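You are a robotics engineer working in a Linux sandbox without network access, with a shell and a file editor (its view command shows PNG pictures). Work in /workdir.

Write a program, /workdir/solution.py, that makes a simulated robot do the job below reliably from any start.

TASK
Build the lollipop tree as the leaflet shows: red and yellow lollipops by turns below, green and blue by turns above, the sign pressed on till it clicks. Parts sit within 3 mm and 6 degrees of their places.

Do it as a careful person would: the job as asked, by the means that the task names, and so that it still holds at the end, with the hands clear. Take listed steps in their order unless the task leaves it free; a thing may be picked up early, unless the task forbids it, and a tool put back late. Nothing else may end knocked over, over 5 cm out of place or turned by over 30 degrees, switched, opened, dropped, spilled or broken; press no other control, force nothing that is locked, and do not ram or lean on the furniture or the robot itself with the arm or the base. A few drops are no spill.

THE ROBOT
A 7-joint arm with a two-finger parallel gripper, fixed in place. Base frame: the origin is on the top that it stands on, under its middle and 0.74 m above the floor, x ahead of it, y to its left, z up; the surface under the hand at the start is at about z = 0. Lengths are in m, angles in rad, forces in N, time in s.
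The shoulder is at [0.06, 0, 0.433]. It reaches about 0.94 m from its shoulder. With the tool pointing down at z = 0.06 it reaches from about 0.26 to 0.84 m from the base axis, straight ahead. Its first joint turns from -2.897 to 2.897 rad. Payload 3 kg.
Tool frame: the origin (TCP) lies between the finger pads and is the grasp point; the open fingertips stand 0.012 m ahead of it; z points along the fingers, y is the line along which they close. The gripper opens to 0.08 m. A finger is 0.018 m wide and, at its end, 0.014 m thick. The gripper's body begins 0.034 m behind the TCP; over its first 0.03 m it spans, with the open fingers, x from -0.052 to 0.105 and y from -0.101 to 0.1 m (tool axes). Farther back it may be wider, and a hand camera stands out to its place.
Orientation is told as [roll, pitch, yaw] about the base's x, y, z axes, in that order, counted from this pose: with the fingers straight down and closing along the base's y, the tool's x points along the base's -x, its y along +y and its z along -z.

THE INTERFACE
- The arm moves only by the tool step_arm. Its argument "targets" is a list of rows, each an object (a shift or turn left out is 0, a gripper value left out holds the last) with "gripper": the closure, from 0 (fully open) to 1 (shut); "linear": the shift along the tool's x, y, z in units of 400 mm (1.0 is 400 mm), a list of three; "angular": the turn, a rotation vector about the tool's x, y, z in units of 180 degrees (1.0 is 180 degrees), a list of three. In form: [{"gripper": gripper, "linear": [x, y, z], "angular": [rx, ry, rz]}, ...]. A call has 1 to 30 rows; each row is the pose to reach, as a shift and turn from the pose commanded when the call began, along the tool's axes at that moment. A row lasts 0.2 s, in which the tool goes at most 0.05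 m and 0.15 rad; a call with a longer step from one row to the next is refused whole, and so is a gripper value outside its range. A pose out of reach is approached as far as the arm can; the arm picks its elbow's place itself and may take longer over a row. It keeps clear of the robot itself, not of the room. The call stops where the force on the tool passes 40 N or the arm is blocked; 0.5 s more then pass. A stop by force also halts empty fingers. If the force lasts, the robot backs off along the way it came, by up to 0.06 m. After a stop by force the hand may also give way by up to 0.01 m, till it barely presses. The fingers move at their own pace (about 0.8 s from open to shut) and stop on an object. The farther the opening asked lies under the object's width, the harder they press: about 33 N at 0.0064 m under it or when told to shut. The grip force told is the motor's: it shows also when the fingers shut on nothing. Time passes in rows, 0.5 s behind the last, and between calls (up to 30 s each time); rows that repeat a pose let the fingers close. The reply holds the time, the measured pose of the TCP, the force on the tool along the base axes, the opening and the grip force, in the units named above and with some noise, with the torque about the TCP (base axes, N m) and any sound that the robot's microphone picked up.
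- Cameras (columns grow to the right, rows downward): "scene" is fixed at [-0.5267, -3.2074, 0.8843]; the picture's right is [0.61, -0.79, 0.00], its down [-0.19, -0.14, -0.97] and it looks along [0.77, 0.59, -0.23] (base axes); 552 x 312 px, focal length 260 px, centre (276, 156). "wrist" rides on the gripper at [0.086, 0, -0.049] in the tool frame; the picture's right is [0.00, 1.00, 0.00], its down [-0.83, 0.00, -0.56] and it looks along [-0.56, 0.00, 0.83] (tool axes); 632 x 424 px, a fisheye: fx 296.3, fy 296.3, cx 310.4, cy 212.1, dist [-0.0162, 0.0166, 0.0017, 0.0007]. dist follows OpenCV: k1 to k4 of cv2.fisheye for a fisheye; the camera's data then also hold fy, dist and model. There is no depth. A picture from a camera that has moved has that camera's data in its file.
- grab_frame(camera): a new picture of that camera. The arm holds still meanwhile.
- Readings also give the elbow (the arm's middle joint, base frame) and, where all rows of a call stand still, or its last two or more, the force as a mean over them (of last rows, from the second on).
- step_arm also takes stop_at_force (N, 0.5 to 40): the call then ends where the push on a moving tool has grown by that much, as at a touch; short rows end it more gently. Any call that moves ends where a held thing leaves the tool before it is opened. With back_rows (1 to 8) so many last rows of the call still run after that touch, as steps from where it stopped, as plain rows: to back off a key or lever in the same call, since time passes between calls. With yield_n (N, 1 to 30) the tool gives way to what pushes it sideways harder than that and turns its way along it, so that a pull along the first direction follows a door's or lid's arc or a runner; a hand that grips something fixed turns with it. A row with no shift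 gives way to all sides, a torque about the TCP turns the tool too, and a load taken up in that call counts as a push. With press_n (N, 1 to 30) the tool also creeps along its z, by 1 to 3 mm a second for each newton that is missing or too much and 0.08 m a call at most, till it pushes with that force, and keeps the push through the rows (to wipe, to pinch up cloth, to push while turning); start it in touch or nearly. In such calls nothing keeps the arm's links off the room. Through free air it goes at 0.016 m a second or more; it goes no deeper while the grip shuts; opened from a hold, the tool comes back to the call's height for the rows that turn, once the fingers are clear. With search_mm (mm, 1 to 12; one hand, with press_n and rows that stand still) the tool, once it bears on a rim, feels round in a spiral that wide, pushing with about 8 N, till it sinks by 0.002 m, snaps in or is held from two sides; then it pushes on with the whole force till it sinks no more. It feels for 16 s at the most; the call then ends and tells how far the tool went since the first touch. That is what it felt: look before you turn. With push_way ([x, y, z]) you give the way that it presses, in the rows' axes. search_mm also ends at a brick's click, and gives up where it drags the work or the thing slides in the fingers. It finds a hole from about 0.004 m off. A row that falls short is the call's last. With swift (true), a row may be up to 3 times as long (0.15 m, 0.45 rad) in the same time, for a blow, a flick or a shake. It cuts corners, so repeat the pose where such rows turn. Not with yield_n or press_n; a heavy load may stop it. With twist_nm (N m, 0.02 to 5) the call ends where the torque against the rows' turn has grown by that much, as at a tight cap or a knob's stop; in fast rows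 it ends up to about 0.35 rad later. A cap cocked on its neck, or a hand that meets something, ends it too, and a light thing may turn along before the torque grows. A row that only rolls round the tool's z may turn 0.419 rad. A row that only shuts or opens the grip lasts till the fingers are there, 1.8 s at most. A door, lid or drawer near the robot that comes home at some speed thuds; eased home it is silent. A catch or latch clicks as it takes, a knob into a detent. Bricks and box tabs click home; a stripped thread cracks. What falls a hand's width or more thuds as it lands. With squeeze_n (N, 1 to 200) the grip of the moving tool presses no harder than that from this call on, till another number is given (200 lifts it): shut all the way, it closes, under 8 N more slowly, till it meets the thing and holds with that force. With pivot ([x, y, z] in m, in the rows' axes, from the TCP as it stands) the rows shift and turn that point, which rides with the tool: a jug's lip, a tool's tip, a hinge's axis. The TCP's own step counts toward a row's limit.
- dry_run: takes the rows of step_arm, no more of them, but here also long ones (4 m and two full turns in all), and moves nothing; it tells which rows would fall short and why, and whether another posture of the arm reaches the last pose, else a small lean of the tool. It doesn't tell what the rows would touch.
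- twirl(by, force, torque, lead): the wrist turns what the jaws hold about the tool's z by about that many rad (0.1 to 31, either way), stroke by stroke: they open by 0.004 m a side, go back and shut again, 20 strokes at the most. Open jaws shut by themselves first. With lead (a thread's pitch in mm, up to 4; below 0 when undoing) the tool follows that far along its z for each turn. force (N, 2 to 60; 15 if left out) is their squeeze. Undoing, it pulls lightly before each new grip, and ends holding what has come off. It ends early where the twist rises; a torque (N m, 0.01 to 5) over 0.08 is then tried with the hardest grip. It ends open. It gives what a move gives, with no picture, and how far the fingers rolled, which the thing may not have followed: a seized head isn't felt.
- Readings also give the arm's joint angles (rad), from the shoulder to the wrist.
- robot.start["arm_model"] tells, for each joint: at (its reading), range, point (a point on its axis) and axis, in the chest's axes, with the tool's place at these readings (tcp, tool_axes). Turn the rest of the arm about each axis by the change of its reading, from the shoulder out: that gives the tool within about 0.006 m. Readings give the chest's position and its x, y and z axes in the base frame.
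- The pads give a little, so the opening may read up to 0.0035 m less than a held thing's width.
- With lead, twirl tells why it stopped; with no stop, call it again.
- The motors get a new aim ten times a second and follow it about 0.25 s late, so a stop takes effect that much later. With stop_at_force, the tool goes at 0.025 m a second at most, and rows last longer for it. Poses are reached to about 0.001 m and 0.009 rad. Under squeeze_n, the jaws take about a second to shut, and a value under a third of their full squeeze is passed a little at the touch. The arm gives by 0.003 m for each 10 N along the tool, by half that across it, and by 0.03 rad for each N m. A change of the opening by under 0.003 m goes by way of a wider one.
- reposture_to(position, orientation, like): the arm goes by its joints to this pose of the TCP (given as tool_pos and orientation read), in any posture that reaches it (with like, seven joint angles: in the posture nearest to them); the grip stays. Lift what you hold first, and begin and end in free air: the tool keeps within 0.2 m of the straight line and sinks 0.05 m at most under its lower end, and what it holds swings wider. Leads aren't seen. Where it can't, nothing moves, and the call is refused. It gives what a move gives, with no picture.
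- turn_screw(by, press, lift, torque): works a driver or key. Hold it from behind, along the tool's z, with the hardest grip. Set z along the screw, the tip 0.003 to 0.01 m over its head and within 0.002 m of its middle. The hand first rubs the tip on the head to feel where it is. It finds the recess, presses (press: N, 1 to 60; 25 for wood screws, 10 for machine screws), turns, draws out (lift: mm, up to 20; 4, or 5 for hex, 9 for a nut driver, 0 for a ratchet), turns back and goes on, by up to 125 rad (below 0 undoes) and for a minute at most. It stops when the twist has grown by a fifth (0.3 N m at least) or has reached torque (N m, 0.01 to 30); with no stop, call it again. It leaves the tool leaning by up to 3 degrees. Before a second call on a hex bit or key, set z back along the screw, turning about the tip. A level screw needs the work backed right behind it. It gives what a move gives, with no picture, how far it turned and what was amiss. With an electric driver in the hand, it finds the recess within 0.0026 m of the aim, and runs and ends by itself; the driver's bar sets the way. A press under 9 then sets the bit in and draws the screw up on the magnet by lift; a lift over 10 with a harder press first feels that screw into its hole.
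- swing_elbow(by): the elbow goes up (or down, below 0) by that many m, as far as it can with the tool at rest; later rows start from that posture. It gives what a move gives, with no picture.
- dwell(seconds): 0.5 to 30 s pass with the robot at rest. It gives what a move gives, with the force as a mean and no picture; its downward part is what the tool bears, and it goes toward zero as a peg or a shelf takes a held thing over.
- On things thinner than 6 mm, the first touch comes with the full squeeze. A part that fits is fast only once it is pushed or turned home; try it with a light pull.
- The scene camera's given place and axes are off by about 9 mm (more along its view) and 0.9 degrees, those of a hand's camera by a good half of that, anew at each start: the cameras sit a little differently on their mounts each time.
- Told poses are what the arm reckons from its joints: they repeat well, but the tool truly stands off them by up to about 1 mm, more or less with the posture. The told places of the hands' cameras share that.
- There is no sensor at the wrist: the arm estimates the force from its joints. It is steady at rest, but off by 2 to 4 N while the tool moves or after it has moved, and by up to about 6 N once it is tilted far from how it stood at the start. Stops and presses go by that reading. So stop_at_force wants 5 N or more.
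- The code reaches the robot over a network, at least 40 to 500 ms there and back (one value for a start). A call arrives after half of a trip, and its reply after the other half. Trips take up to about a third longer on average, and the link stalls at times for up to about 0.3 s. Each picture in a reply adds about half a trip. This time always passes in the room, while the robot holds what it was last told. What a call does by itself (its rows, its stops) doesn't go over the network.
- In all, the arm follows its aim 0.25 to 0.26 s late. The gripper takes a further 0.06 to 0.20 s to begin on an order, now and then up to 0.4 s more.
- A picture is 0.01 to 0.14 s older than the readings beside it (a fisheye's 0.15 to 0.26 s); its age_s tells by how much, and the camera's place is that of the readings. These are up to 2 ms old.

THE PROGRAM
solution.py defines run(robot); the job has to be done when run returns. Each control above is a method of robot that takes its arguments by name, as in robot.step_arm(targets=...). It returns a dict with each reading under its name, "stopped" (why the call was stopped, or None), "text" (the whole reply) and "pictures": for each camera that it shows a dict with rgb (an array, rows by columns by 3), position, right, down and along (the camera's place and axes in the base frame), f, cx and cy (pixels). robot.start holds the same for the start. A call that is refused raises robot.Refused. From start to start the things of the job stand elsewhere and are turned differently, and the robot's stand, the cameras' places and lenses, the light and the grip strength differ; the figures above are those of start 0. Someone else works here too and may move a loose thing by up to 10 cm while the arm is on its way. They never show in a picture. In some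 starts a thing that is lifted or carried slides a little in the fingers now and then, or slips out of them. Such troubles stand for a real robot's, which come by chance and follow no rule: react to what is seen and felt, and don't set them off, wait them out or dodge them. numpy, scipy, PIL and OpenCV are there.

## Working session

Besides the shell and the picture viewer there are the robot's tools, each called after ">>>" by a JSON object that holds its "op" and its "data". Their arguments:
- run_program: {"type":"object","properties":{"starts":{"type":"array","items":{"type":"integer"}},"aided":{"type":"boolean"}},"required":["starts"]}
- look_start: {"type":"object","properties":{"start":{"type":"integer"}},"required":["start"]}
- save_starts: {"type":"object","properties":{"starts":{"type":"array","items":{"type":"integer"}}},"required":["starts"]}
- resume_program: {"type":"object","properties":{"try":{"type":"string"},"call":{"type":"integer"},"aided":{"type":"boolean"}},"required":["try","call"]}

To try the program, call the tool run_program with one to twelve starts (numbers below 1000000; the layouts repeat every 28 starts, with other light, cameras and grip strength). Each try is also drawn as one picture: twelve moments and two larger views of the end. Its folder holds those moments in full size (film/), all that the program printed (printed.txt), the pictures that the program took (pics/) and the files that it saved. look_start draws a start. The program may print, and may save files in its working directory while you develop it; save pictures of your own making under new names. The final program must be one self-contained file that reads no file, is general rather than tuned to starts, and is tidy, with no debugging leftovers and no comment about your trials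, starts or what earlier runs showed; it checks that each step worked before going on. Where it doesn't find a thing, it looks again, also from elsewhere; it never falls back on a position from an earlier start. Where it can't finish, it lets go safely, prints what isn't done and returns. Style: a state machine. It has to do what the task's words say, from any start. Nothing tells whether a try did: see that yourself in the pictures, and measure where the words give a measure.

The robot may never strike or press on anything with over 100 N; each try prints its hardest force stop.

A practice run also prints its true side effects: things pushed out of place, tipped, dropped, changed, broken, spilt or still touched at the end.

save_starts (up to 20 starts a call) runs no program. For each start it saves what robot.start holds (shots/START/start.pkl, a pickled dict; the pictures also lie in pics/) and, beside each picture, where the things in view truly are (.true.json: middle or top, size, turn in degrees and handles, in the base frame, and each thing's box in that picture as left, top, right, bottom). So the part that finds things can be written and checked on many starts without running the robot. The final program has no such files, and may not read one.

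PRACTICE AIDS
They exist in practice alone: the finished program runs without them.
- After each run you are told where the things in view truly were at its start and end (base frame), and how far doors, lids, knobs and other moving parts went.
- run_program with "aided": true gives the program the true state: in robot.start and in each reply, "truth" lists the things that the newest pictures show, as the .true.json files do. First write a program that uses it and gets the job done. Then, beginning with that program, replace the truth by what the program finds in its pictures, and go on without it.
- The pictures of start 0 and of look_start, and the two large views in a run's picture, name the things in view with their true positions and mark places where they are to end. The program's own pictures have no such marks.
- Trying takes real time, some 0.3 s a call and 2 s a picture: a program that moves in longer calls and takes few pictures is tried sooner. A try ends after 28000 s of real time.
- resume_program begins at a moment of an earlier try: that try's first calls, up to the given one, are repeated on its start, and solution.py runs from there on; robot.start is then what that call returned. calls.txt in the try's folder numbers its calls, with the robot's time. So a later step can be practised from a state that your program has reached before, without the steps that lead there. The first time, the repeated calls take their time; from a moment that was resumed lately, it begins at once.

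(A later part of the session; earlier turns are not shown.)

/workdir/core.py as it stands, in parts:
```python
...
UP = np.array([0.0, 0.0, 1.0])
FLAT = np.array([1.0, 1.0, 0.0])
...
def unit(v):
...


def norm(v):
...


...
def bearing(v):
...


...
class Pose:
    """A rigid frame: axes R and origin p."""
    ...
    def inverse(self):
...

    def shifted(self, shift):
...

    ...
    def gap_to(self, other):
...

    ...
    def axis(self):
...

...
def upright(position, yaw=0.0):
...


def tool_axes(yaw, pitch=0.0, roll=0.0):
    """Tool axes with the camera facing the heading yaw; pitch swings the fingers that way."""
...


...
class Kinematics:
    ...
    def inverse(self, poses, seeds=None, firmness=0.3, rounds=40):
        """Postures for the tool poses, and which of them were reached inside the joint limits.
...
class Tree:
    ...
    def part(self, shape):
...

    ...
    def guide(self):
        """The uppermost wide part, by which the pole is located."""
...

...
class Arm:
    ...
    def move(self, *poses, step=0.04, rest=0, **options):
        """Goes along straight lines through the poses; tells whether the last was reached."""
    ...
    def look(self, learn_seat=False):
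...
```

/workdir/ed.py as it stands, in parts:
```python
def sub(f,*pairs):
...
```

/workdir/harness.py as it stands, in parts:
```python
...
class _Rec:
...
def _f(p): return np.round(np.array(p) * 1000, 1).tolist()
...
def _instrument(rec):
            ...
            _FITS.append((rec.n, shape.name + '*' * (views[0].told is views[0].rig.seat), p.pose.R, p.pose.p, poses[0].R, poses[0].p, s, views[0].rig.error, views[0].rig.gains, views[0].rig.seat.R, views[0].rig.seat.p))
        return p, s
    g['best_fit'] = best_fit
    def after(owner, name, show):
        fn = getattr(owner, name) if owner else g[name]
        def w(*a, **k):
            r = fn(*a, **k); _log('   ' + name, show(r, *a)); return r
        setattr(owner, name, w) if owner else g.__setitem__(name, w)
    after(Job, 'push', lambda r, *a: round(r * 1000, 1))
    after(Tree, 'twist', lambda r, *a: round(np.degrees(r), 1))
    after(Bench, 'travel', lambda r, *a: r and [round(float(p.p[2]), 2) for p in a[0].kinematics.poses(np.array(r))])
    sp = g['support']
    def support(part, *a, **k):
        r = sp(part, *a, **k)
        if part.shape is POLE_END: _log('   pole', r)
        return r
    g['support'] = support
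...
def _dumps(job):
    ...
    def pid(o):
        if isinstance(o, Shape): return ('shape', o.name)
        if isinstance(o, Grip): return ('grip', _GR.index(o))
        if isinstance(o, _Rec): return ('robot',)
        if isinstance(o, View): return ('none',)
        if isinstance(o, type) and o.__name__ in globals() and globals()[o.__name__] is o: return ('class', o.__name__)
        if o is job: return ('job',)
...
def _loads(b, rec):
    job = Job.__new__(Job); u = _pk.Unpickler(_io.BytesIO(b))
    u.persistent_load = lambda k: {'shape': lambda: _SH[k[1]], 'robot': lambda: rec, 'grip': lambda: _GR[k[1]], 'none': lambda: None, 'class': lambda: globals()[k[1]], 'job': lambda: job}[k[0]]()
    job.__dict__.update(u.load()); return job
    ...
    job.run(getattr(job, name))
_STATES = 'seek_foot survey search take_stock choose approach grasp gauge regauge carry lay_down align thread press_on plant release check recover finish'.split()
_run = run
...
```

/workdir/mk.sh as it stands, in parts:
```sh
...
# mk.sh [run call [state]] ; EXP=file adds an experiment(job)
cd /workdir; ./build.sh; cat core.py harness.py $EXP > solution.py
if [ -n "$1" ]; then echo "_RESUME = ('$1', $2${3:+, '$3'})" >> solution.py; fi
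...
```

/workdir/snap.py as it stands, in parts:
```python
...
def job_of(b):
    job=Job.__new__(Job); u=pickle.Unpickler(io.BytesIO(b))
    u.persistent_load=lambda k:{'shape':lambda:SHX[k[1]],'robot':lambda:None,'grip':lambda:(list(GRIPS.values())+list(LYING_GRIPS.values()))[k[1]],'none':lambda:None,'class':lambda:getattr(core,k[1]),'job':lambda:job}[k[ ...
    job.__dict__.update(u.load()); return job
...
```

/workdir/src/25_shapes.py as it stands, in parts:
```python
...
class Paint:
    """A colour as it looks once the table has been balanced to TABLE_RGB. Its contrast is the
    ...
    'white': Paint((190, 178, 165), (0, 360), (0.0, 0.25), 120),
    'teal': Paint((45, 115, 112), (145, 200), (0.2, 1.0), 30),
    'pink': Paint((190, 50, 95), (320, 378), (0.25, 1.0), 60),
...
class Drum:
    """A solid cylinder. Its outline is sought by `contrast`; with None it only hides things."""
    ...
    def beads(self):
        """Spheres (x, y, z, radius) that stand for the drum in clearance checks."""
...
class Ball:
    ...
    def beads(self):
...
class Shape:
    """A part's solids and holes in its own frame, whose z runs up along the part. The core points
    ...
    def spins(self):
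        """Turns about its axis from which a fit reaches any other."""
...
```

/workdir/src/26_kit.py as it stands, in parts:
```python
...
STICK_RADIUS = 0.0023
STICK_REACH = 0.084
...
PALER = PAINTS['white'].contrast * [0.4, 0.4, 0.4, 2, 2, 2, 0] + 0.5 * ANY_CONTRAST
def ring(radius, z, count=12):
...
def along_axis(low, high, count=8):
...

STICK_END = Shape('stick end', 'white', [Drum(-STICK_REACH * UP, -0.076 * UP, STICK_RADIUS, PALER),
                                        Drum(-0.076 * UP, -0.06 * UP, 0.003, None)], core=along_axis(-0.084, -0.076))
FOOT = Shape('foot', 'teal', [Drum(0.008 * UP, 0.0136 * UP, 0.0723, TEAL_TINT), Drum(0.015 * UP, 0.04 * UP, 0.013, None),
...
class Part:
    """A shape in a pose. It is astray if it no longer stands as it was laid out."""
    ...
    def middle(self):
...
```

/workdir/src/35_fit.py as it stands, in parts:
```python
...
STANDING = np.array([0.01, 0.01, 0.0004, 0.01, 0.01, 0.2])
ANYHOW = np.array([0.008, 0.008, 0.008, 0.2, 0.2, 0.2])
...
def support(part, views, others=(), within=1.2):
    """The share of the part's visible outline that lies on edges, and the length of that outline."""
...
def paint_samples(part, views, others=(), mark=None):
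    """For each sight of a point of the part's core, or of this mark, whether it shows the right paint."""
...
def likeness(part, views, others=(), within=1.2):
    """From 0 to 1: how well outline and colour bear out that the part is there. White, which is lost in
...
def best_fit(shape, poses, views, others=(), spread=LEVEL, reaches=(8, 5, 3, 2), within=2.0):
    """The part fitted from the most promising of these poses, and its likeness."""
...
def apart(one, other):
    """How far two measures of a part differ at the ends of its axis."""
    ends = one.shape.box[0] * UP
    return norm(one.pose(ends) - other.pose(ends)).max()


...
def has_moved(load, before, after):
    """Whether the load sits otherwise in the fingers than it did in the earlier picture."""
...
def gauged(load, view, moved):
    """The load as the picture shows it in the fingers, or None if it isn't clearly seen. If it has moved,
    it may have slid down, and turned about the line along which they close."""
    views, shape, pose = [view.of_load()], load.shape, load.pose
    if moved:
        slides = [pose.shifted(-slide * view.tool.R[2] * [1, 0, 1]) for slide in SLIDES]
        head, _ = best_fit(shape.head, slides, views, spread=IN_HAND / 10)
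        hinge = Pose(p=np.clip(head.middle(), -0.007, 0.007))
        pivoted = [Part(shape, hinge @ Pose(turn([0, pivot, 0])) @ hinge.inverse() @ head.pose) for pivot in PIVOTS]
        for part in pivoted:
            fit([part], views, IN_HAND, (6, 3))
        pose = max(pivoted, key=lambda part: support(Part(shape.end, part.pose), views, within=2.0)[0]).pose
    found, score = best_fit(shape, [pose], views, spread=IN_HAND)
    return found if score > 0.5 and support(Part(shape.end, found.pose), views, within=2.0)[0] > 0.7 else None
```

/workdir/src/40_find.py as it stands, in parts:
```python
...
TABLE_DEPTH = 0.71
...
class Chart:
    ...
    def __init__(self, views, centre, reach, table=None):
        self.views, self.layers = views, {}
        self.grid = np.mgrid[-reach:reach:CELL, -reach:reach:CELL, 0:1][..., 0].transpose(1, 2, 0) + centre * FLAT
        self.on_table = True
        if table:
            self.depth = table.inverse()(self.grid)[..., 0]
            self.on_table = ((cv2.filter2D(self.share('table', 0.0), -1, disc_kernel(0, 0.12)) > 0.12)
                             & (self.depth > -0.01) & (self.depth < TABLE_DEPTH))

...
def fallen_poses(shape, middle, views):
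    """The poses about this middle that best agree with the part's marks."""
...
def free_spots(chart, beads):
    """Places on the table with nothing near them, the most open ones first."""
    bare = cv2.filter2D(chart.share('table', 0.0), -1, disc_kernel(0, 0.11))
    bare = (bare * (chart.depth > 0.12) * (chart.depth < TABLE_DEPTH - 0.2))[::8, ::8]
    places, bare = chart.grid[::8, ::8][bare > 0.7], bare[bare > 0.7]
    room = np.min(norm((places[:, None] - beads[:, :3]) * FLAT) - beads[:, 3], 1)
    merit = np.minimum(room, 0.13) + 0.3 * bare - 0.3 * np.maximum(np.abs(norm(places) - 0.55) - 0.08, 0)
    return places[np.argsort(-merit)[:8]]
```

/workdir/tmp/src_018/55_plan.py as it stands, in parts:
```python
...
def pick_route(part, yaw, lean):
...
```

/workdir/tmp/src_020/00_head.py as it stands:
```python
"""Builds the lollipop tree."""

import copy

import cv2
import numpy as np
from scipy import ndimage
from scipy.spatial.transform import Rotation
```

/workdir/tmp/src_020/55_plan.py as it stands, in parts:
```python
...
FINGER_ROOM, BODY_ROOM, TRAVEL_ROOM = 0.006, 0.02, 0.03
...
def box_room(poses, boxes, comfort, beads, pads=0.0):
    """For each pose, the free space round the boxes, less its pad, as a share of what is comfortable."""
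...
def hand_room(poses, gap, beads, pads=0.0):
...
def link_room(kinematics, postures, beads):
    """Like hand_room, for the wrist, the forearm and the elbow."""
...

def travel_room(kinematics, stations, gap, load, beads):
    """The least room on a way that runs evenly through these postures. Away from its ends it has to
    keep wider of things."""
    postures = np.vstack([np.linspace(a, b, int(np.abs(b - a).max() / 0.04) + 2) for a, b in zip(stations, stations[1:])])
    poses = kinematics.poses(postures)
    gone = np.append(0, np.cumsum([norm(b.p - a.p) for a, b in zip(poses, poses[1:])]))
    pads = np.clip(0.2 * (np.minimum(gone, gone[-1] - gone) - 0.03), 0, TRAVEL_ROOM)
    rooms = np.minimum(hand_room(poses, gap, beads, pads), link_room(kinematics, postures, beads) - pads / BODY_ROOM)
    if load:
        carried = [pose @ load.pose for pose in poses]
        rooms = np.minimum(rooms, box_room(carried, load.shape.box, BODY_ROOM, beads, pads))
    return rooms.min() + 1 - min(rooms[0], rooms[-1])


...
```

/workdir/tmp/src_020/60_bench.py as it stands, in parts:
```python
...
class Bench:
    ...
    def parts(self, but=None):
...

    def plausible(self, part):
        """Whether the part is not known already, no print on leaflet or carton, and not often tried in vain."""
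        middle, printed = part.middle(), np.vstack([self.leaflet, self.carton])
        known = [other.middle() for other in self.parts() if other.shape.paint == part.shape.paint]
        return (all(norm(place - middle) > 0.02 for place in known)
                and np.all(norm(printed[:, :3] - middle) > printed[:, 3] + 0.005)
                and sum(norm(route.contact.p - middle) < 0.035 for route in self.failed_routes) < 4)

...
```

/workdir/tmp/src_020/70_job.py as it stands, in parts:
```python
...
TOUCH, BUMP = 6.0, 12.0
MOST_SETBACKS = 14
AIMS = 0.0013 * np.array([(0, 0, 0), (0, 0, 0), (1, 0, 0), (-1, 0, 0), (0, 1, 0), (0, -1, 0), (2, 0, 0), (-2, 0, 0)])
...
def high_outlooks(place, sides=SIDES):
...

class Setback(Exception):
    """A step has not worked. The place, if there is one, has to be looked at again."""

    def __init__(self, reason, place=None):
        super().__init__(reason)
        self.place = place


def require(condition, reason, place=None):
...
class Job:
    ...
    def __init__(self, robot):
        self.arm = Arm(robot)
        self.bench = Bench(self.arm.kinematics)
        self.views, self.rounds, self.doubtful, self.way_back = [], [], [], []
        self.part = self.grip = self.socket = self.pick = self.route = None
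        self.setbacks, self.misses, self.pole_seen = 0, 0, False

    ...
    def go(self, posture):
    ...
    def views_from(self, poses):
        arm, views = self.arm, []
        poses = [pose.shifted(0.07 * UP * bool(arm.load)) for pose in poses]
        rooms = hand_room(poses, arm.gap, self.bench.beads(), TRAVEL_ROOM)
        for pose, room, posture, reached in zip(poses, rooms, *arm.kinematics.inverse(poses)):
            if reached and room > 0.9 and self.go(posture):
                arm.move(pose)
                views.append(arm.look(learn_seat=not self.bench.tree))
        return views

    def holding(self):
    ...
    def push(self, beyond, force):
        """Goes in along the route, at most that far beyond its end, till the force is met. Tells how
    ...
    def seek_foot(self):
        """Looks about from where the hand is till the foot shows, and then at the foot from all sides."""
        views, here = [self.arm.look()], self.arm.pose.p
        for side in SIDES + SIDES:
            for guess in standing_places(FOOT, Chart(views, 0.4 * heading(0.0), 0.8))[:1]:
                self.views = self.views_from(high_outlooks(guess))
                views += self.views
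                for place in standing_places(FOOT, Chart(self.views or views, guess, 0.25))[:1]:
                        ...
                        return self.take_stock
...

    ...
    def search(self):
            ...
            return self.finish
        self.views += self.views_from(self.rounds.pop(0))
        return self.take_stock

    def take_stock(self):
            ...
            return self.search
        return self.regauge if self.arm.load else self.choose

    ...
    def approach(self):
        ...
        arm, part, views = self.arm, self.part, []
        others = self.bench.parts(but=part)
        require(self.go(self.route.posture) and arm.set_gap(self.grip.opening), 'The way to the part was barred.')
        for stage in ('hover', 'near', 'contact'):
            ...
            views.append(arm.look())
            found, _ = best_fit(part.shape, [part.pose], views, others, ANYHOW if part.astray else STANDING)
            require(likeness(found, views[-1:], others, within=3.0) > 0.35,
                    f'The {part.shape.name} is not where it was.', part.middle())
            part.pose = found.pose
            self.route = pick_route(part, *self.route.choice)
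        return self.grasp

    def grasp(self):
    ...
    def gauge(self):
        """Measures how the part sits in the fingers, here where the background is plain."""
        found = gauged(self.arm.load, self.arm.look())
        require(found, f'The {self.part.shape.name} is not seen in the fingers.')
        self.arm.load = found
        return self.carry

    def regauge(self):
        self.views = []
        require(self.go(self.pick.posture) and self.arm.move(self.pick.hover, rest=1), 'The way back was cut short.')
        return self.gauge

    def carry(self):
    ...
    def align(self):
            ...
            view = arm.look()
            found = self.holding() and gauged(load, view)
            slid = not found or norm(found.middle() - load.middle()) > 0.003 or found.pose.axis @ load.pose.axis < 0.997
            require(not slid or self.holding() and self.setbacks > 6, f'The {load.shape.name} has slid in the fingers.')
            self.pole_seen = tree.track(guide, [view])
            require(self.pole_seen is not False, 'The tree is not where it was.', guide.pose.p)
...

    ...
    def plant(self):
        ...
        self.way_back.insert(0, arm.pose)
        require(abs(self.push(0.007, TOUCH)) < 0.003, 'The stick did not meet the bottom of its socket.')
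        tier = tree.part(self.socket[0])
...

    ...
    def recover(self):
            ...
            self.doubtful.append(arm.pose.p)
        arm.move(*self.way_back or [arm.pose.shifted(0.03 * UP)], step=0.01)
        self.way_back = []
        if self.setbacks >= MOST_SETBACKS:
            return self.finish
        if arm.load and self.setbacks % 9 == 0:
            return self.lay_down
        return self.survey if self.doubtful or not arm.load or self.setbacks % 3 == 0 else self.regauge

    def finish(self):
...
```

```bash
cd /workdir; python3 - <<'E'
from ed import sub
sub('src/25_shapes.py',"    'teal': Paint(","    'pale': Paint((190, 178, 165), (0, 360), (0.0, 0.22), 50),\n    'teal': Paint(")
sub('src/26_kit.py',"""STICK_END = Shape('stick end', 'white', [Drum(-STICK_REACH * UP, -0.076 * UP, STICK_RADIUS, PALER),
                                        Drum(-0.076 * UP, -0.06 * UP, 0.003, None)], core=along_axis(-0.084, -0.076))""",
"""STICK_END = Shape('stick end', None, [Drum(-STICK_REACH * UP, -0.076 * UP, STICK_RADIUS, PALER),
                                      Drum(-0.076 * UP, -0.06 * UP, 0.003, None)], core=along_axis(-0.084, -0.076))
BEHIND_STICK_END = ('pale', ring(0.007, -0.088))""")
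sub('src/35_fit.py','''    """How far two measures of a part differ at the ends of its axis."""
    ends = one.shape.box[0] * UP
    return norm(one.pose(ends) - other.pose(ends)).max()''','''    """How far two measures of a part differ at its lower end."""
    end = one.shape.box[0, 0] * UP
    return norm(one.pose(end) - other.pose(end))''',
'''    return found if score > 0.5 and support(Part(shape.end, found.pose), views, within=2.0)[0] > 0.7 else None
''','''    if shape.end is STICK_END and paint_samples(found, views, mark=BEHIND_STICK_END).sum() > 4:
        return None
    return found if score > 0.5 and support(Part(shape.end, found.pose), views, within=2.0)[0] > 0.6 else None
''')
sub('src/40_find.py','''            self.depth = table.inverse()(self.grid)[..., 0]
''','''            self.depth, self.side = np.moveaxis(table.inverse()(self.grid)[..., :2], -1, 0)
''',
"    bare = (bare * (chart.depth > 0.12) * (chart.depth < TABLE_DEPTH - 0.2))[::8, ::8]",
"    bare = (bare * (chart.depth > 0.12) * (chart.depth < TABLE_DEPTH - 0.2) * (np.abs(chart.side) < 0.4))[::8, ::8]")
sub('src/55_plan.py','''def travel_room(''','''def room_at(poses, gap, load, beads, pads):
    """Like hand_room, for the hand with its load if it has one."""
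    rooms = hand_room(poses, gap, beads, pads)
    if not load:
        return rooms
    return np.minimum(rooms, box_room([pose @ load.pose for pose in poses], load.shape.box, BODY_ROOM, beads, pads))


def travel_room(''',
'''    rooms = np.minimum(hand_room(poses, gap, beads, pads), link_room(kinematics, postures, beads) - pads / BODY_ROOM)
    if load:
        carried = [pose @ load.pose for pose in poses]
        rooms = np.minimum(rooms, box_room(carried, load.shape.box, BODY_ROOM, beads, pads))
''','''    rooms = np.minimum(room_at(poses, gap, load, beads, pads), link_room(kinematics, postures, beads) - pads / BODY_ROOM)
''')
sub('src/60_bench.py','''    def plausible(self, part):''','''    def refind(self, part, views):
        """The loose part as these near views show it, and how well the last of them bears it out."""
        others, shape, spread = self.parts(but=part), part.shape, ANYHOW if part.astray else STANDING
        found, score = best_fit(shape, [part.pose], views, others, spread)
        if score < 0.85:
            spun = [part.pose @ upright((0, 0, 0), spin) for spin in shape.spins()]
            poses = fallen_poses(shape, found.middle(), views) if part.astray else spun
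            other, better = best_fit(shape, poses, views, others, spread)
            found = other if better > score + 0.1 else found
        return found, likeness(found, views[-1:], others, within=3.0)

    def plausible(self, part):''')
sub('src/70_job.py',
"MOST_SETBACKS = 14","MOST_SETBACKS, MOST_MISSES = 24, 7",
'''class Setback(''','''def backdrop_outlooks(pose, tree):
    """Poses near this one, and away from the tree, in which the load has other backgrounds."""
    place, yaw = pose.p + 0.05 * unit((pose.p - tree) * FLAT), bearing(pose.R[:, 1]) - np.pi / 2
    return [Pose(tool_axes(yaw + side), place + rise * UP) for rise in (0.04, 0.12) for side in (0.9, -0.9, 1.7, -1.7, 0)]


class Setback(''',
'''        self.part = self.grip = self.socket = self.pick = self.route = None
''','''        self.part = self.grip = self.socket = self.pick = self.route = self.load_view = None
''',
'''        arm, views = self.arm, []
        poses = [pose.shifted(0.07 * UP * bool(arm.load)) for pose in poses]
        rooms = hand_room(poses, arm.gap, self.bench.beads(), TRAVEL_ROOM)
        for pose, room, posture, reached in zip(poses, rooms, *arm.kinematics.inverse(poses)):
            if reached and room > 0.9 and self.go(posture):
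                arm.move(pose)
                views.append(arm.look(learn_seat=not self.bench.tree))
        return views
''','''        """Yields a view from each of the poses that can be reached."""
        arm = self.arm
        rooms = room_at(poses, arm.gap, arm.load, self.bench.beads(), TRAVEL_ROOM / 2)
        for pose, room, posture, reached in zip(poses, rooms, *arm.kinematics.inverse(poses)):
            if reached and room > 0.9 and self.go(posture):
                arm.move(pose)
                yield arm.look(learn_seat=not self.bench.tree)

    def retreat(self):
        self.arm.move(*self.way_back or [self.arm.pose.shifted(0.03 * UP)], step=0.01)
        self.way_back = []
''',
"self.views = self.views_from(high_outlooks(guess))","self.views = list(self.views_from(high_outlooks(guess)))",
'''        self.views += self.views_from(self.rounds.pop(0))
''','''        self.views += self.views_from([pose.shifted(0.07 * UP * bool(self.arm.load)) for pose in self.rounds.pop(0)])
''',
"return self.regauge if self.arm.load else self.choose","return self.gauge if self.arm.load else self.choose",
'''        others = self.bench.parts(but=part)
        require(self.go''','''        planned = self.route.contact
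        require(self.go''',
'''            found, _ = best_fit(part.shape, [part.pose], views, others, ANYHOW if part.astray else STANDING)
            require(likeness(found, views[-1:], others, within=3.0) > 0.35,
                    f'The {part.shape.name} is not where it was.', part.middle())
            part.pose = found.pose
            self.route = pick_route(part, *self.route.choice)
        return self.grasp
''','''            found, score = self.bench.refind(part, views)
            require(score > 0.35, f'The {part.shape.name} is not where it was.', part.middle())
            part.pose = found.pose
            self.route = pick_route(part, *self.route.choice)
            distance, angle = planned.gap_to(self.route.contact)
            if distance > 0.012 or angle > 0.25:
                return self.replan
        self.load_view = views[-1]
        return self.grasp

    def replan(self):
        """Chooses anew, since the part does not lie as the route to it took for granted."""
        self.retreat()
        self.setbacks += 1
        return self.choose if self.setbacks < MOST_SETBACKS else self.finish
''',
'''        """Measures how the part sits in the fingers, here where the background is plain."""
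        found = gauged(self.arm.load, self.arm.look())
        require(found, f'The {self.part.shape.name} is not seen in the fingers.')
        self.arm.load = found
        return self.carry

    def regauge(self):
        self.views = []
        require(self.go(self.pick.posture) and self.arm.move(self.pick.hover, rest=1), 'The way back was cut short.')
        return self.gauge
''','''        """Measures how the part sits in the fingers, before changing backgrounds till two measures agree."""
        arm, load, measures = self.arm, self.arm.load, []
        outlooks = backdrop_outlooks(arm.pose, self.bench.tree.guide.pose.p)
        for view in itertools.chain([arm.look()], self.views_from(outlooks)):
            require(self.holding(), 'The part has left the fingers.')
            moved = has_moved(load, self.load_view, view)
            found = gauged(load, view, moved)
            if found and any(apart(found, other) < 0.0015 for other in measures + [load] * (not moved)):
                arm.load, self.load_view, self.views = found, view, []
                return self.carry
            measures += [found] * bool(found)
        self.misses += 2
        raise Setback(f'The {load.shape.name} is not clearly seen in the fingers.')
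''',
'''            found = self.holding() and gauged(load, view)
            slid = not found or norm(found.middle() - load.middle()) > 0.003 or found.pose.axis @ load.pose.axis < 0.997
            require(not slid or self.holding() and self.setbacks > 6, f'The {load.shape.name} has slid in the fingers.')
''','''            require(self.holding() and (self.setbacks % 4 == 3 or not has_moved(load, self.load_view, view)),
                    f'The {load.shape.name} has slid in the fingers.')
''',
"require(abs(self.push(0.007, TOUCH)) < 0.003,","require(abs(self.push(0.007, TOUCH)) < 0.004,",
'''        arm.move(*self.way_back or [arm.pose.shifted(0.03 * UP)], step=0.01)
        self.way_back = []
        if self.setbacks >= MOST_SETBACKS:
            return self.finish
        if arm.load and self.setbacks % 9 == 0:
            return self.lay_down
        return self.survey if self.doubtful or not arm.load or self.setbacks % 3 == 0 else self.regauge
''','''        self.retreat()
        if self.setbacks >= MOST_SETBACKS:
            return self.finish
        if arm.load and self.misses >= MOST_MISSES:
            return self.lay_down
        return self.survey if self.doubtful or not arm.load or self.setbacks % 3 == 0 else self.gauge
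''')
sub('src/00_head.py',"import copy\n","import copy\nimport itertools\n")
sub('harness.py',"gauge regauge carry","replan gauge carry",
"    after(Job, 'push'","    after(None, 'has_moved', lambda r, *a: r)\n    after(None, 'gauged', lambda r, load, *a: r and _f(r.pose(r.shape.box[0, 0] * UP) - load.pose(r.shape.box[0, 0] * UP)))\n    after(Job, 'push'",
"        if isinstance(o, View): return ('none',)\n","        if isinstance(o, View) and o is not job.load_view: return ('none',)\n        if job.load_view is not None and (o is job.load_view.light): return ('none',)\n        if job.load_view is not None and (o is job.load_view.rgb): return ('rgb', o.astype(np.uint8).tobytes(), o.shape)\n",
"'none': lambda: None, 'class'","'none': lambda: None, 'rgb': lambda: np.frombuffer(k[1], np.uint8).reshape(k[2]).astype(np.float32), 'class'")
sub('snap.py',"'none':lambda:None,","'none':lambda:None,'rgb':lambda:np.frombuffer(k[1],np.uint8).reshape(k[2]).astype(np.float32),")
E
./mk.sh; python3 t_gauge2.py | cut -c1-120; df -h . | tail -1; du -sh runs
```

```text
020s6:47   large ti  0.89 end 0.89 ... | 0.0  0.1  0.1  0.1 | 0.0  0.1  0.1  0.1 wide:  0.0  0.0  0.0  0.0 2.1s
020s6:78   spacer    0.99 end 0.99 ... | 0.0  0.5  0.5  0.3 | 0.2  0.5  0.5  0.3 wide:  0.1  0.1  0.2  0.2 0.5s
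020s6:117  small ti  0.90 end 0.90 .. | 0.0  1.0  0.8 | 0.0  1.1  0.8 wide:  0.0  0.0  0.0  0.0 1.3s
020s6:143  sign      0.99 end 0.99 .. | 0.0  0.5  0.5 | 0.0  0.5  0.5 wide:  0.0  0.0  0.0  0.0 0.7s
020s6:168  yellow l  0.74 end 1.00 ... | 0.0  --   --   0.1 | 0.1  --   --   0.1 wide:  0.4  0.3  0.3  0.3 0.4s
020s6:277  red loll  0.85 end 1.00 ... | 0.0  --   0.2  --  | 0.1  --   0.2  --  wide:  0.0  0.6  0.2  0.5 0.4s
020s6:445  yellow l  0.82 end 1.00 ... | 0.0  --   --   --  | 0.1  --   --   --  wide:  0.4  0.5  0.2  0.4 0.4s
020s6:624  red loll  0.90 end 1.00 ... | 0.0  --   0.2  --  | 0.7  --   0.8  --  wide:  0.3  2.4  0.1 34.3 0.4s
020s6:663  red loll  0.93 end 1.00 ... | 0.0  --   0.1  --  | 0.1  --   0.1  --  wide:  0.3  1.6  0.2  0.6 0.4s
020s6:814  yellow l  0.82 end 1.00 ... | 0.0  --   --   0.2 | 0.1 68.0  --   0.2 wide:  0.6  0.4  0.4  0.5 0.4s
020s6:854  red loll  0.85 end 1.00 ... | 0.0  --   --   --  | 0.1  --   --   --  wide:  0.1  0.8  0.1  0.8 0.4s
020s6:883  yellow l  0.90 end 1.00 ... | 0.0  --   0.1  --  | 0.0  --   0.1  --  wide:  0.1  0.3  0.0  0.1 0.4s
020s6:992  green lo  0.83 end 1.00 ... | 0.0  --   0.3  --  | 0.1  --   0.2  --  wide:  0.3  0.8  0.4  0.1 0.4s
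020s6:1123 blue lol  0.83 end 1.00 ... | 0.0  --   0.1  --  | 0.0 33.8  0.1  --  wide:  0.1  1.7  0.1  0.6 0.4s
020s6:1165 blue lol  0.96 end 1.00 .. | 0.0  --   --  | 0.0  --   --  wide:  0.1  0.0  0.0  0.1 0.4s
020s6:1192 green lo  0.78 end 0.96 ... | 0.0  --   0.3  --  | 0.2  --   0.4  --  wide:  0.1  0.6  0.1  0.7 0.4s
020s3:47   large ti  0.98 end 0.98 .. | 0.0  0.1  0.0 | 0.0  0.1  0.0 wide:  0.0  0.0  0.0  0.0 2.1s
020s3:75   spacer    0.87 end 0.87 ... | 0.0  1.0  0.7  0.7 | 2.1  1.4  0.8  0.8 wide:  1.1  1.9  2.4  1.8 0.5s
020s3:102  small ti  0.85 end 0.85 ... | 0.0  0.9  0.1  0.3 | 0.0  0.9  0.1  0.3 wide:  0.0  0.0  0.0  0.0 1.2s
020s3:150  sign      0.96 end 0.96 .. | 0.0  0.5  0.2 | 0.1  0.1  1.7 wide:  0.1  0.1  0.1  0.1 0.7s
020s3:175  yellow l  0.84 end 1.00 .. | 0.0  --   --  | 0.8  --  46.2 wide:  0.5  1.9  0.5  1.0 0.4s
020s3:205  red loll  0.81 end 1.00 ... | 0.0  --   0.2  --  | 0.0  --   0.2  --  wide:  0.0  1.6  0.0  0.5 0.4s
020s3:341  red loll  0.76 end 0.96  | 0.0 | 0.4 wide:  2.7  2.8  0.1  0.1 0.4s
020s3:470  red loll  0.81 end 0.84 ... | --   --   0.6  --  | --   --   0.7  --  wide:  --   --   --   --  0.4s
/dev/vda        252G  3.4G   78G   5% /
1.6G	runs
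```

```bash
cd /workdir && ls && wc -l src/* && cat mk.sh build.sh
```

```text
allplan.sh
build.sh
core.py
data
dev.py
ed.py
exp_head.py
geomfit.py
harness.py
lay.py
lib0.py
lib1.py
mk.sh
mkworld.py
pics
rec.py
runs
shots
show.py
snap.py
solution.py
src
start0
t_a.py
t_b.py
t_cal.py
t_d2.py
t_d3.py
t_d4.py
t_d5.py
t_d6.py
t_d7.py
t_d8.py
t_d9.py
t_diag.py
t_dims.py
t_find.py
t_g.py
t_g2.py
t_g3.py
t_gauge.py
t_gauge2.py
t_held.py
t_lol.py
t_plan.py
t_seek.py
t_stock.py
t_t.py
t_tab.py
t_v.py
tmp
tools_montage.py
worlds
    9 src/00_head.py
   88 src/10_geometry.py
   75 src/20_kinematics.py
  191 src/25_shapes.py
   87 src/26_kit.py
   30 src/27_hand.py
  102 src/30_camera.py
  150 src/35_fit.py
  154 src/40_find.py
  142 src/45_tree.py
   84 src/50_arm.py
  164 src/55_plan.py
  114 src/57_grips.py
  170 src/60_bench.py
  350 src/70_job.py
 1910 total
#!/bin/bash
# mk.sh [run call [state]] ; EXP=file adds an experiment(job)
cd /workdir; ./build.sh; cat core.py harness.py $EXP > solution.py
if [ -n "$1" ]; then echo "_RESUME = ('$1', $2${3:+, '$3'})" >> solution.py; fi
python3 -c "import solution"
#!/bin/bash
cd /workdir
python3 - <<'PY'
import glob
open('core.py','w').write('\n\n'.join(open(f).read() for f in sorted(glob.glob('src/*.py'))))
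PY
```

```bash
cd /workdir && cat src/70_job*
```

```text
# ---------------------------------------------------------------- the job

TOUCH, BUMP = 6.0, 12.0
MOST_SETBACKS, MOST_MISSES = 24, 7
AIMS = 0.0013 * np.array([(0, 0, 0), (0, 0, 0), (1, 0, 0), (-1, 0, 0), (0, 1, 0), (0, -1, 0), (2, 0, 0), (-2, 0, 0)])
SIDES = (-1.55, 0.0, 1.55, 3.1)


def high_outlooks(place, sides=SIDES):
    yaws = bearing(outwards(place)) + np.array(sides)
    return [Pose(tool_axes(yaw, -0.3), place * FLAT - 0.08 * heading(yaw) + 0.41 * UP) for yaw in yaws]


def low_outlooks(place, height, sides=SIDES):
    yaws = bearing(outwards(place)) + np.array(sides[::-1])
    return [Pose(tool_axes(yaw), place * FLAT - 0.02 * heading(yaw) + height * UP) for yaw in yaws]


def table_outlooks(table):
    """Outlooks along the middle of the table, from one end to the other."""
    places = [table([0.28, side, 0]) for side in (-0.45, -0.22, 0.22, 0.45)]
    return [pose for place in places if norm(outwards(place)) > 0.25 for pose in high_outlooks(place, SIDES[:3])]


def backdrop_outlooks(pose, tree):
    """Poses near this one, and away from the tree, in which the load has other backgrounds."""
    place, yaw = pose.p + 0.05 * unit((pose.p - tree) * FLAT), bearing(pose.R[:, 1]) - np.pi / 2
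    return [Pose(tool_axes(yaw + side), place + rise * UP) for rise in (0.04, 0.12) for side in (0.9, -0.9, 1.7, -1.7, 0)]


class Setback(Exception):
    """A step has not worked. The place, if there is one, has to be looked at again."""

    def __init__(self, reason, place=None):
        super().__init__(reason)
        self.place = place


def require(condition, reason, place=None):
    if not condition:
        raise Setback(reason, place)


class Job:
    """The state machine: each state is a method that returns the next one. A setback in any of
    them leads to `recover`."""

    def __init__(self, robot):
        self.arm = Arm(robot)
        self.bench = Bench(self.arm.kinematics)
        self.views, self.rounds, self.doubtful, self.way_back = [], [], [], []
        self.part = self.grip = self.socket = self.pick = self.route = self.load_view = None
        self.setbacks, self.misses, self.pole_seen = 0, 0, False

    def run(self, state):
        while state:
            try:
                state = state()
            except Setback as setback:
                print(setback)
                self.doubtful += [] if setback.place is None else [setback.place]
                state = self.recover

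    # ---- moves that the states share

    def go(self, posture):
        arm = self.arm
        postures = self.bench.travel(arm.posture, posture, arm.gap, arm.load)
        return bool(postures) and arm.travel(postures)

    def advance(self, pose):
        """Goes on to the pose with care, and notes the way back."""
        self.way_back.insert(0, self.arm.pose)
        require(self.arm.move(pose, step=0.01, rest=1, stop_at_force=BUMP), 'The hand did not get through.')

    def views_from(self, poses):
        """Yields a view from each of the poses that can be reached."""
        arm = self.arm
        rooms = room_at(poses, arm.gap, arm.load, self.bench.beads(), TRAVEL_ROOM / 2)
        for pose, room, posture, reached in zip(poses, rooms, *arm.kinematics.inverse(poses)):
            if reached and room > 0.9 and self.go(posture):
                arm.move(pose)
                yield arm.look(learn_seat=not self.bench.tree)

    def retreat(self):
        self.arm.move(*self.way_back or [self.arm.pose.shifted(0.03 * UP)], step=0.01)
        self.way_back = []

    def holding(self):
        return self.arm.gap > self.grip.width / 2

    def push(self, beyond, force):
        """Goes in along the route, at most that far beyond its end, till the force is met. Tells how
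        far short of the end it stopped."""
        arm, end = self.arm, self.route.contact
        way = unit(end.p - self.route.near.p)
        arm.move(end.shifted(beyond * way), step=0.002, stop_at_force=force)
        require(self.holding(), 'The part has left the fingers.')
        return (end.p - arm.pose.p) @ way

    def set_down(self):
        """Lowers the load onto a free spot, or else where the hand is, and lets go of it."""
        arm = self.arm
        route = self.bench.way_down(arm.load, self.grip) or self.pick
        self.go(route.posture)
        height = Part(arm.load.shape, arm.pose @ arm.load.pose).bottom()
        top = arm.pose
        arm.move(top.shifted((0.012 - height) * UP), step=0.01, stop_at_force=BUMP)
        arm.move(arm.pose.shifted(-0.012 * UP * (not arm.stopped)), step=0.002, stop_at_force=TOUCH)
        arm.set_gap(self.grip.opening)
        arm.load = None
        self.doubtful.append(arm.pose.p)
        arm.move(arm.pose @ BACK_OFF, top, step=0.02)

    # ---- states: taking stock

    def seek_foot(self):
        """Looks about from where the hand is till the foot shows, and then at the foot from all sides."""
        views, here = [self.arm.look()], self.arm.pose.p
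        for side in SIDES + SIDES:
            for guess in standing_places(FOOT, Chart(views, 0.4 * heading(0.0), 0.8))[:1]:
                self.views = list(self.views_from(high_outlooks(guess)))
                views += self.views
                for place in standing_places(FOOT, Chart(self.views or views, guess, 0.25))[:1]:
                    self.views += self.views_from(low_outlooks(place, 0.27))
                    if len(self.views) > 3 and self.bench.calibrate(self.views, place):
                        self.rounds = [table_outlooks(self.bench.table)]
                        return self.take_stock
            views += self.views_from([Pose(tool_axes(bearing(here) + side), here * FLAT + HIGH_TRAVEL * UP)])
        return self.finish

    def survey(self):
        """Starts afresh with views of the tree and of the places in doubt."""
        bench, tree = self.bench, self.bench.tree.guide.pose.p
        if not self.arm.load:
            self.arm.set_gap(FULL_GAP)
        places = [bench.outlook_place(place) for place in self.doubtful[-1:] if norm((place - tree) * FLAT) > 0.12]
        outlooks = [pose for place in places for pose in low_outlooks(place, TRAVEL_HEIGHT, SIDES[:3])]
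        self.rounds = [outlooks + high_outlooks(tree) + low_outlooks(tree, TRAVEL_HEIGHT), table_outlooks(bench.table)]
        self.views, self.doubtful = [self.arm.look()], []
        return self.search

    def search(self):
        """Adds the next round of views, as long as there is one."""
        if not self.rounds:
            return self.finish
        self.views += self.views_from([pose.shifted(0.07 * UP * bool(self.arm.load)) for pose in self.rounds.pop(0)])
        return self.take_stock

    def take_stock(self):
        if not self.bench.take_stock(self.views, self.arm.load, self.arm.heard_click()):
            return self.search
        return self.gauge if self.arm.load else self.choose

    def choose(self):
        """Picks the next part. Without one, the table is looked over before the job is ended."""
        plan = next(filter(None, self.bench.plans()), None)
        if plan:
            self.part, self.route, self.socket = plan
            self.grip, self.views = self.route.choice[0], []
            return self.approach
        if not self.views:
            return self.survey
        return self.search if self.bench.tree.wanted() else self.finish

    # ---- states: taking a part

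    def approach(self):
        """Brings the open fingers round the part, and finds it anew at each stage."""
        arm, part, views = self.arm, self.part, []
        planned = self.route.contact
        require(self.go(self.route.posture) and arm.set_gap(self.grip.opening), 'The way to the part was barred.')
        for stage in ('hover', 'near', 'contact'):
            self.advance(getattr(self.route, stage))
            views.append(arm.look())
            found, score = self.bench.refind(part, views)
            require(score > 0.35, f'The {part.shape.name} is not where it was.', part.middle())
            part.pose = found.pose
            self.route = pick_route(part, *self.route.choice)
            distance, angle = planned.gap_to(self.route.contact)
            if distance > 0.012 or angle > 0.25:
                return self.replan
        self.load_view = views[-1]
        return self.grasp

    def replan(self):
        """Chooses anew, since the part does not lie as the route to it took for granted."""
        self.retreat()
        self.setbacks += 1
        return self.choose if self.setbacks < MOST_SETBACKS else self.finish

    def grasp(self):
        arm, part, route, grip = self.arm, self.part, self.route, self.grip
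        arm.set_gap(0.0)
        if abs(arm.gap - grip.width) > 0.004:
            arm.set_gap(grip.opening)
            raise Setback(f'The grip on the {part.shape.name} missed.', part.middle())
        turned = upright((0, 0, 0), grip.askew(route.choice[1]))
        arm.load = Part(part.shape, arm.pose.inverse() @ part.pose @ turned)
        self.bench.loose.remove(part)
        self.pick, self.misses = route, 0
        lifted_off = arm.move(route.off, step=0.01, stop_at_force=BUMP)
        arm.move(route.hover, rest=1)
        route.posture, self.way_back = arm.posture, []
        require(lifted_off and self.holding(), f'The {part.shape.name} was not lifted.')
        return self.gauge

    def gauge(self):
        """Measures how the part sits in the fingers, before changing backgrounds till two measures agree."""
        arm, load, measures = self.arm, self.arm.load, []
        outlooks = backdrop_outlooks(arm.pose, self.bench.tree.guide.pose.p)
        for view in itertools.chain([arm.look()], self.views_from(outlooks)):
            require(self.holding(), 'The part has left the fingers.')
            moved = has_moved(load, self.load_view, view)
            found = gauged(load, view, moved)
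            if found and any(apart(found, other) < 0.0015 for other in measures + [load] * (not moved)):
                arm.load, self.load_view, self.views = found, view, []
                return self.carry
            measures += [found] * bool(found)
        self.misses += 2
        raise Setback(f'The {load.shape.name} is not clearly seen in the fingers.')

    def carry(self):
        load = self.arm.load
        sockets = [socket for shape, socket in self.bench.tree.wanted() if shape is load.shape]
        for self.socket in sorted(sockets, key=lambda socket: socket != self.socket):
            route = self.bench.way_home(load, self.grip, self.socket)
            if route:
                self.route = route
                require(self.go(route.posture), 'The way to the tree was cut short.')
                return self.align
        return self.lay_down

    def lay_down(self):
        """Sets down a part that can't go to its place as it is held, to take it up anew."""
        self.set_down()
        self.setbacks += 1
        return self.survey if self.setbacks < MOST_SETBACKS else self.finish

    # ---- states: putting a part on

    def align(self):
        """Brings the part just before its place, finding the tree anew at each stage."""
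        arm, tree, load = self.arm, self.bench.tree, self.arm.load
        guide = tree.part(self.socket[0]) if self.socket else tree.guide
        aimed = Part(load.shape, load.pose.shifted(AIMS[self.misses % len(AIMS)]))
        for stage in ('hover', 'near', 'near', 'near'):
            self.advance(getattr(self.route, stage))
            view = arm.look()
            require(self.holding() and (self.setbacks % 4 == 3 or not has_moved(load, self.load_view, view)),
                    f'The {load.shape.name} has slid in the fingers.')
            self.pole_seen = tree.track(guide, [view])
            require(self.pole_seen is not False, 'The tree is not where it was.', guide.pose.p)
            self.route = home_route(tree, aimed, self.socket, self.route.choice)
            if norm((arm.pose @ load.pose).p - (self.route.near @ load.pose).p) < 0.0008:
                break
        self.misses += 1
        self.advance(self.route.near)
        return self.plant if self.socket else self.press_on if load.shape is SIGN else self.thread

    def thread(self):
        """Slides a tier or the spacer down the pole. Where the load hid the tree, the pole has to come through."""
        arm, name = self.arm, self.arm.load.shape.name
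        self.way_back.insert(0, arm.pose)
        require(self.push(0.0, TOUCH) < 0.02, f'The {name} did not go onto the pole.')
        if not self.pole_seen:
            top = arm.load.pose @ Pose(p=arm.load.shape.holes[0].centre + 0.002 * UP)
            share, _ = support(Part(POLE_END, top), [arm.look().of_load()], within=3.0)
            require(share > 0.5, f'The pole does not come through the {name}.', arm.pose.p)
        return self.release

    def press_on(self):
        """Presses the sign on till it clicks."""
        self.way_back.insert(0, self.arm.pose)
        for force in (TOUCH, 2 * TOUCH, 3 * TOUCH):
            if self.push(0.006, force) > 0.01 or self.arm.heard_click():
                break
        require(self.arm.heard_click(), 'The sign has not clicked.')
        return self.release

    def plant(self):
        """Pushes the stick to the bottom of its socket, and by it turns the tier into line."""
        arm, tree = self.arm, self.bench.tree
        self.way_back.insert(0, arm.pose)
        require(abs(self.push(0.007, TOUCH)) < 0.004, 'The stick did not meet the bottom of its socket.')
        tier = tree.part(self.socket[0])
        tree.track(tier, [arm.look()])
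        twist = np.clip(tree.twist(self.socket), -0.2, 0.2)
        if abs(twist) > 0.04:
            pole, eased = upright(tier.pose.p), arm.pose.shifted(0.002 * (arm.pose @ arm.load.pose).axis)
            turns = [pole @ upright((0, 0, 0), angle) @ pole.inverse() for angle in np.linspace(0, twist, 5)]
            if arm.move(*[motion @ eased for motion in turns], stop_at_force=BUMP):
                tier.pose = turns[-1] @ tier.pose
        return self.release

    def release(self):
        arm = self.arm
        hover = arm.pose @ self.route.contact.inverse() @ self.route.hover
        self.part.pose = arm.pose @ arm.load.pose
        require(arm.set_gap(self.grip.opening), 'The fingers did not open.')
        arm.load, self.way_back = None, [hover]
        require(arm.move(arm.pose @ BACK_OFF, hover, step=0.02, rest=1), 'The hand did not come clear.')
        self.way_back = []
        return self.check

    def check(self):
        """Makes sure that the part has stayed in its place."""
        tree, shape, views = self.bench.tree, self.part.shape, [self.arm.look()]
        if self.socket:
            placed = tree.track(tree.part(self.socket[0]), views) is not False and tree.fill(self.socket, shape.paint, views)
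        else:
            placed = (shape is not SIGN or self.arm.heard_click()) and tree.take_on(shape, self.part.pose.yaw, views)
        require(placed, f'The {shape.name} is not seen in its place.', self.part.pose.p)
        self.setbacks = 0
        return self.choose

    # ---- states: trouble and the end

    def recover(self):
        """Goes back the way that the hand came, and decides what has to be seen again."""
        arm = self.arm
        self.setbacks += 1
        self.bench.failed_routes.append(self.route)
        if arm.load and not self.holding():
            print(f'The {arm.load.shape.name} has slipped out of the fingers.')
            arm.load = None
            self.doubtful.append(arm.pose.p)
        self.retreat()
        if self.setbacks >= MOST_SETBACKS:
            return self.finish
        if arm.load and self.misses >= MOST_MISSES:
            return self.lay_down
        return self.survey if self.doubtful or not arm.load or self.setbacks % 3 == 0 else self.gauge

    def finish(self):
        arm, tree = self.arm, self.bench.tree
        if arm.load:
            self.set_down()
        arm.travel([arm.posture, lifted(arm.kinematics, arm.posture, HIGH_TRAVEL)])
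        if not tree:
            print('Not done: the foot of the tree was not found.')
        elif tree.lacking():
            print('Not on the tree: ' + ', '.join(f'{count} x {shape.name}' for shape, count in tree.lacking().items()))
        else:
            print('The tree is built.')


def run(robot):
    job = Job(robot)
    job.run(job.seek_foot)
```

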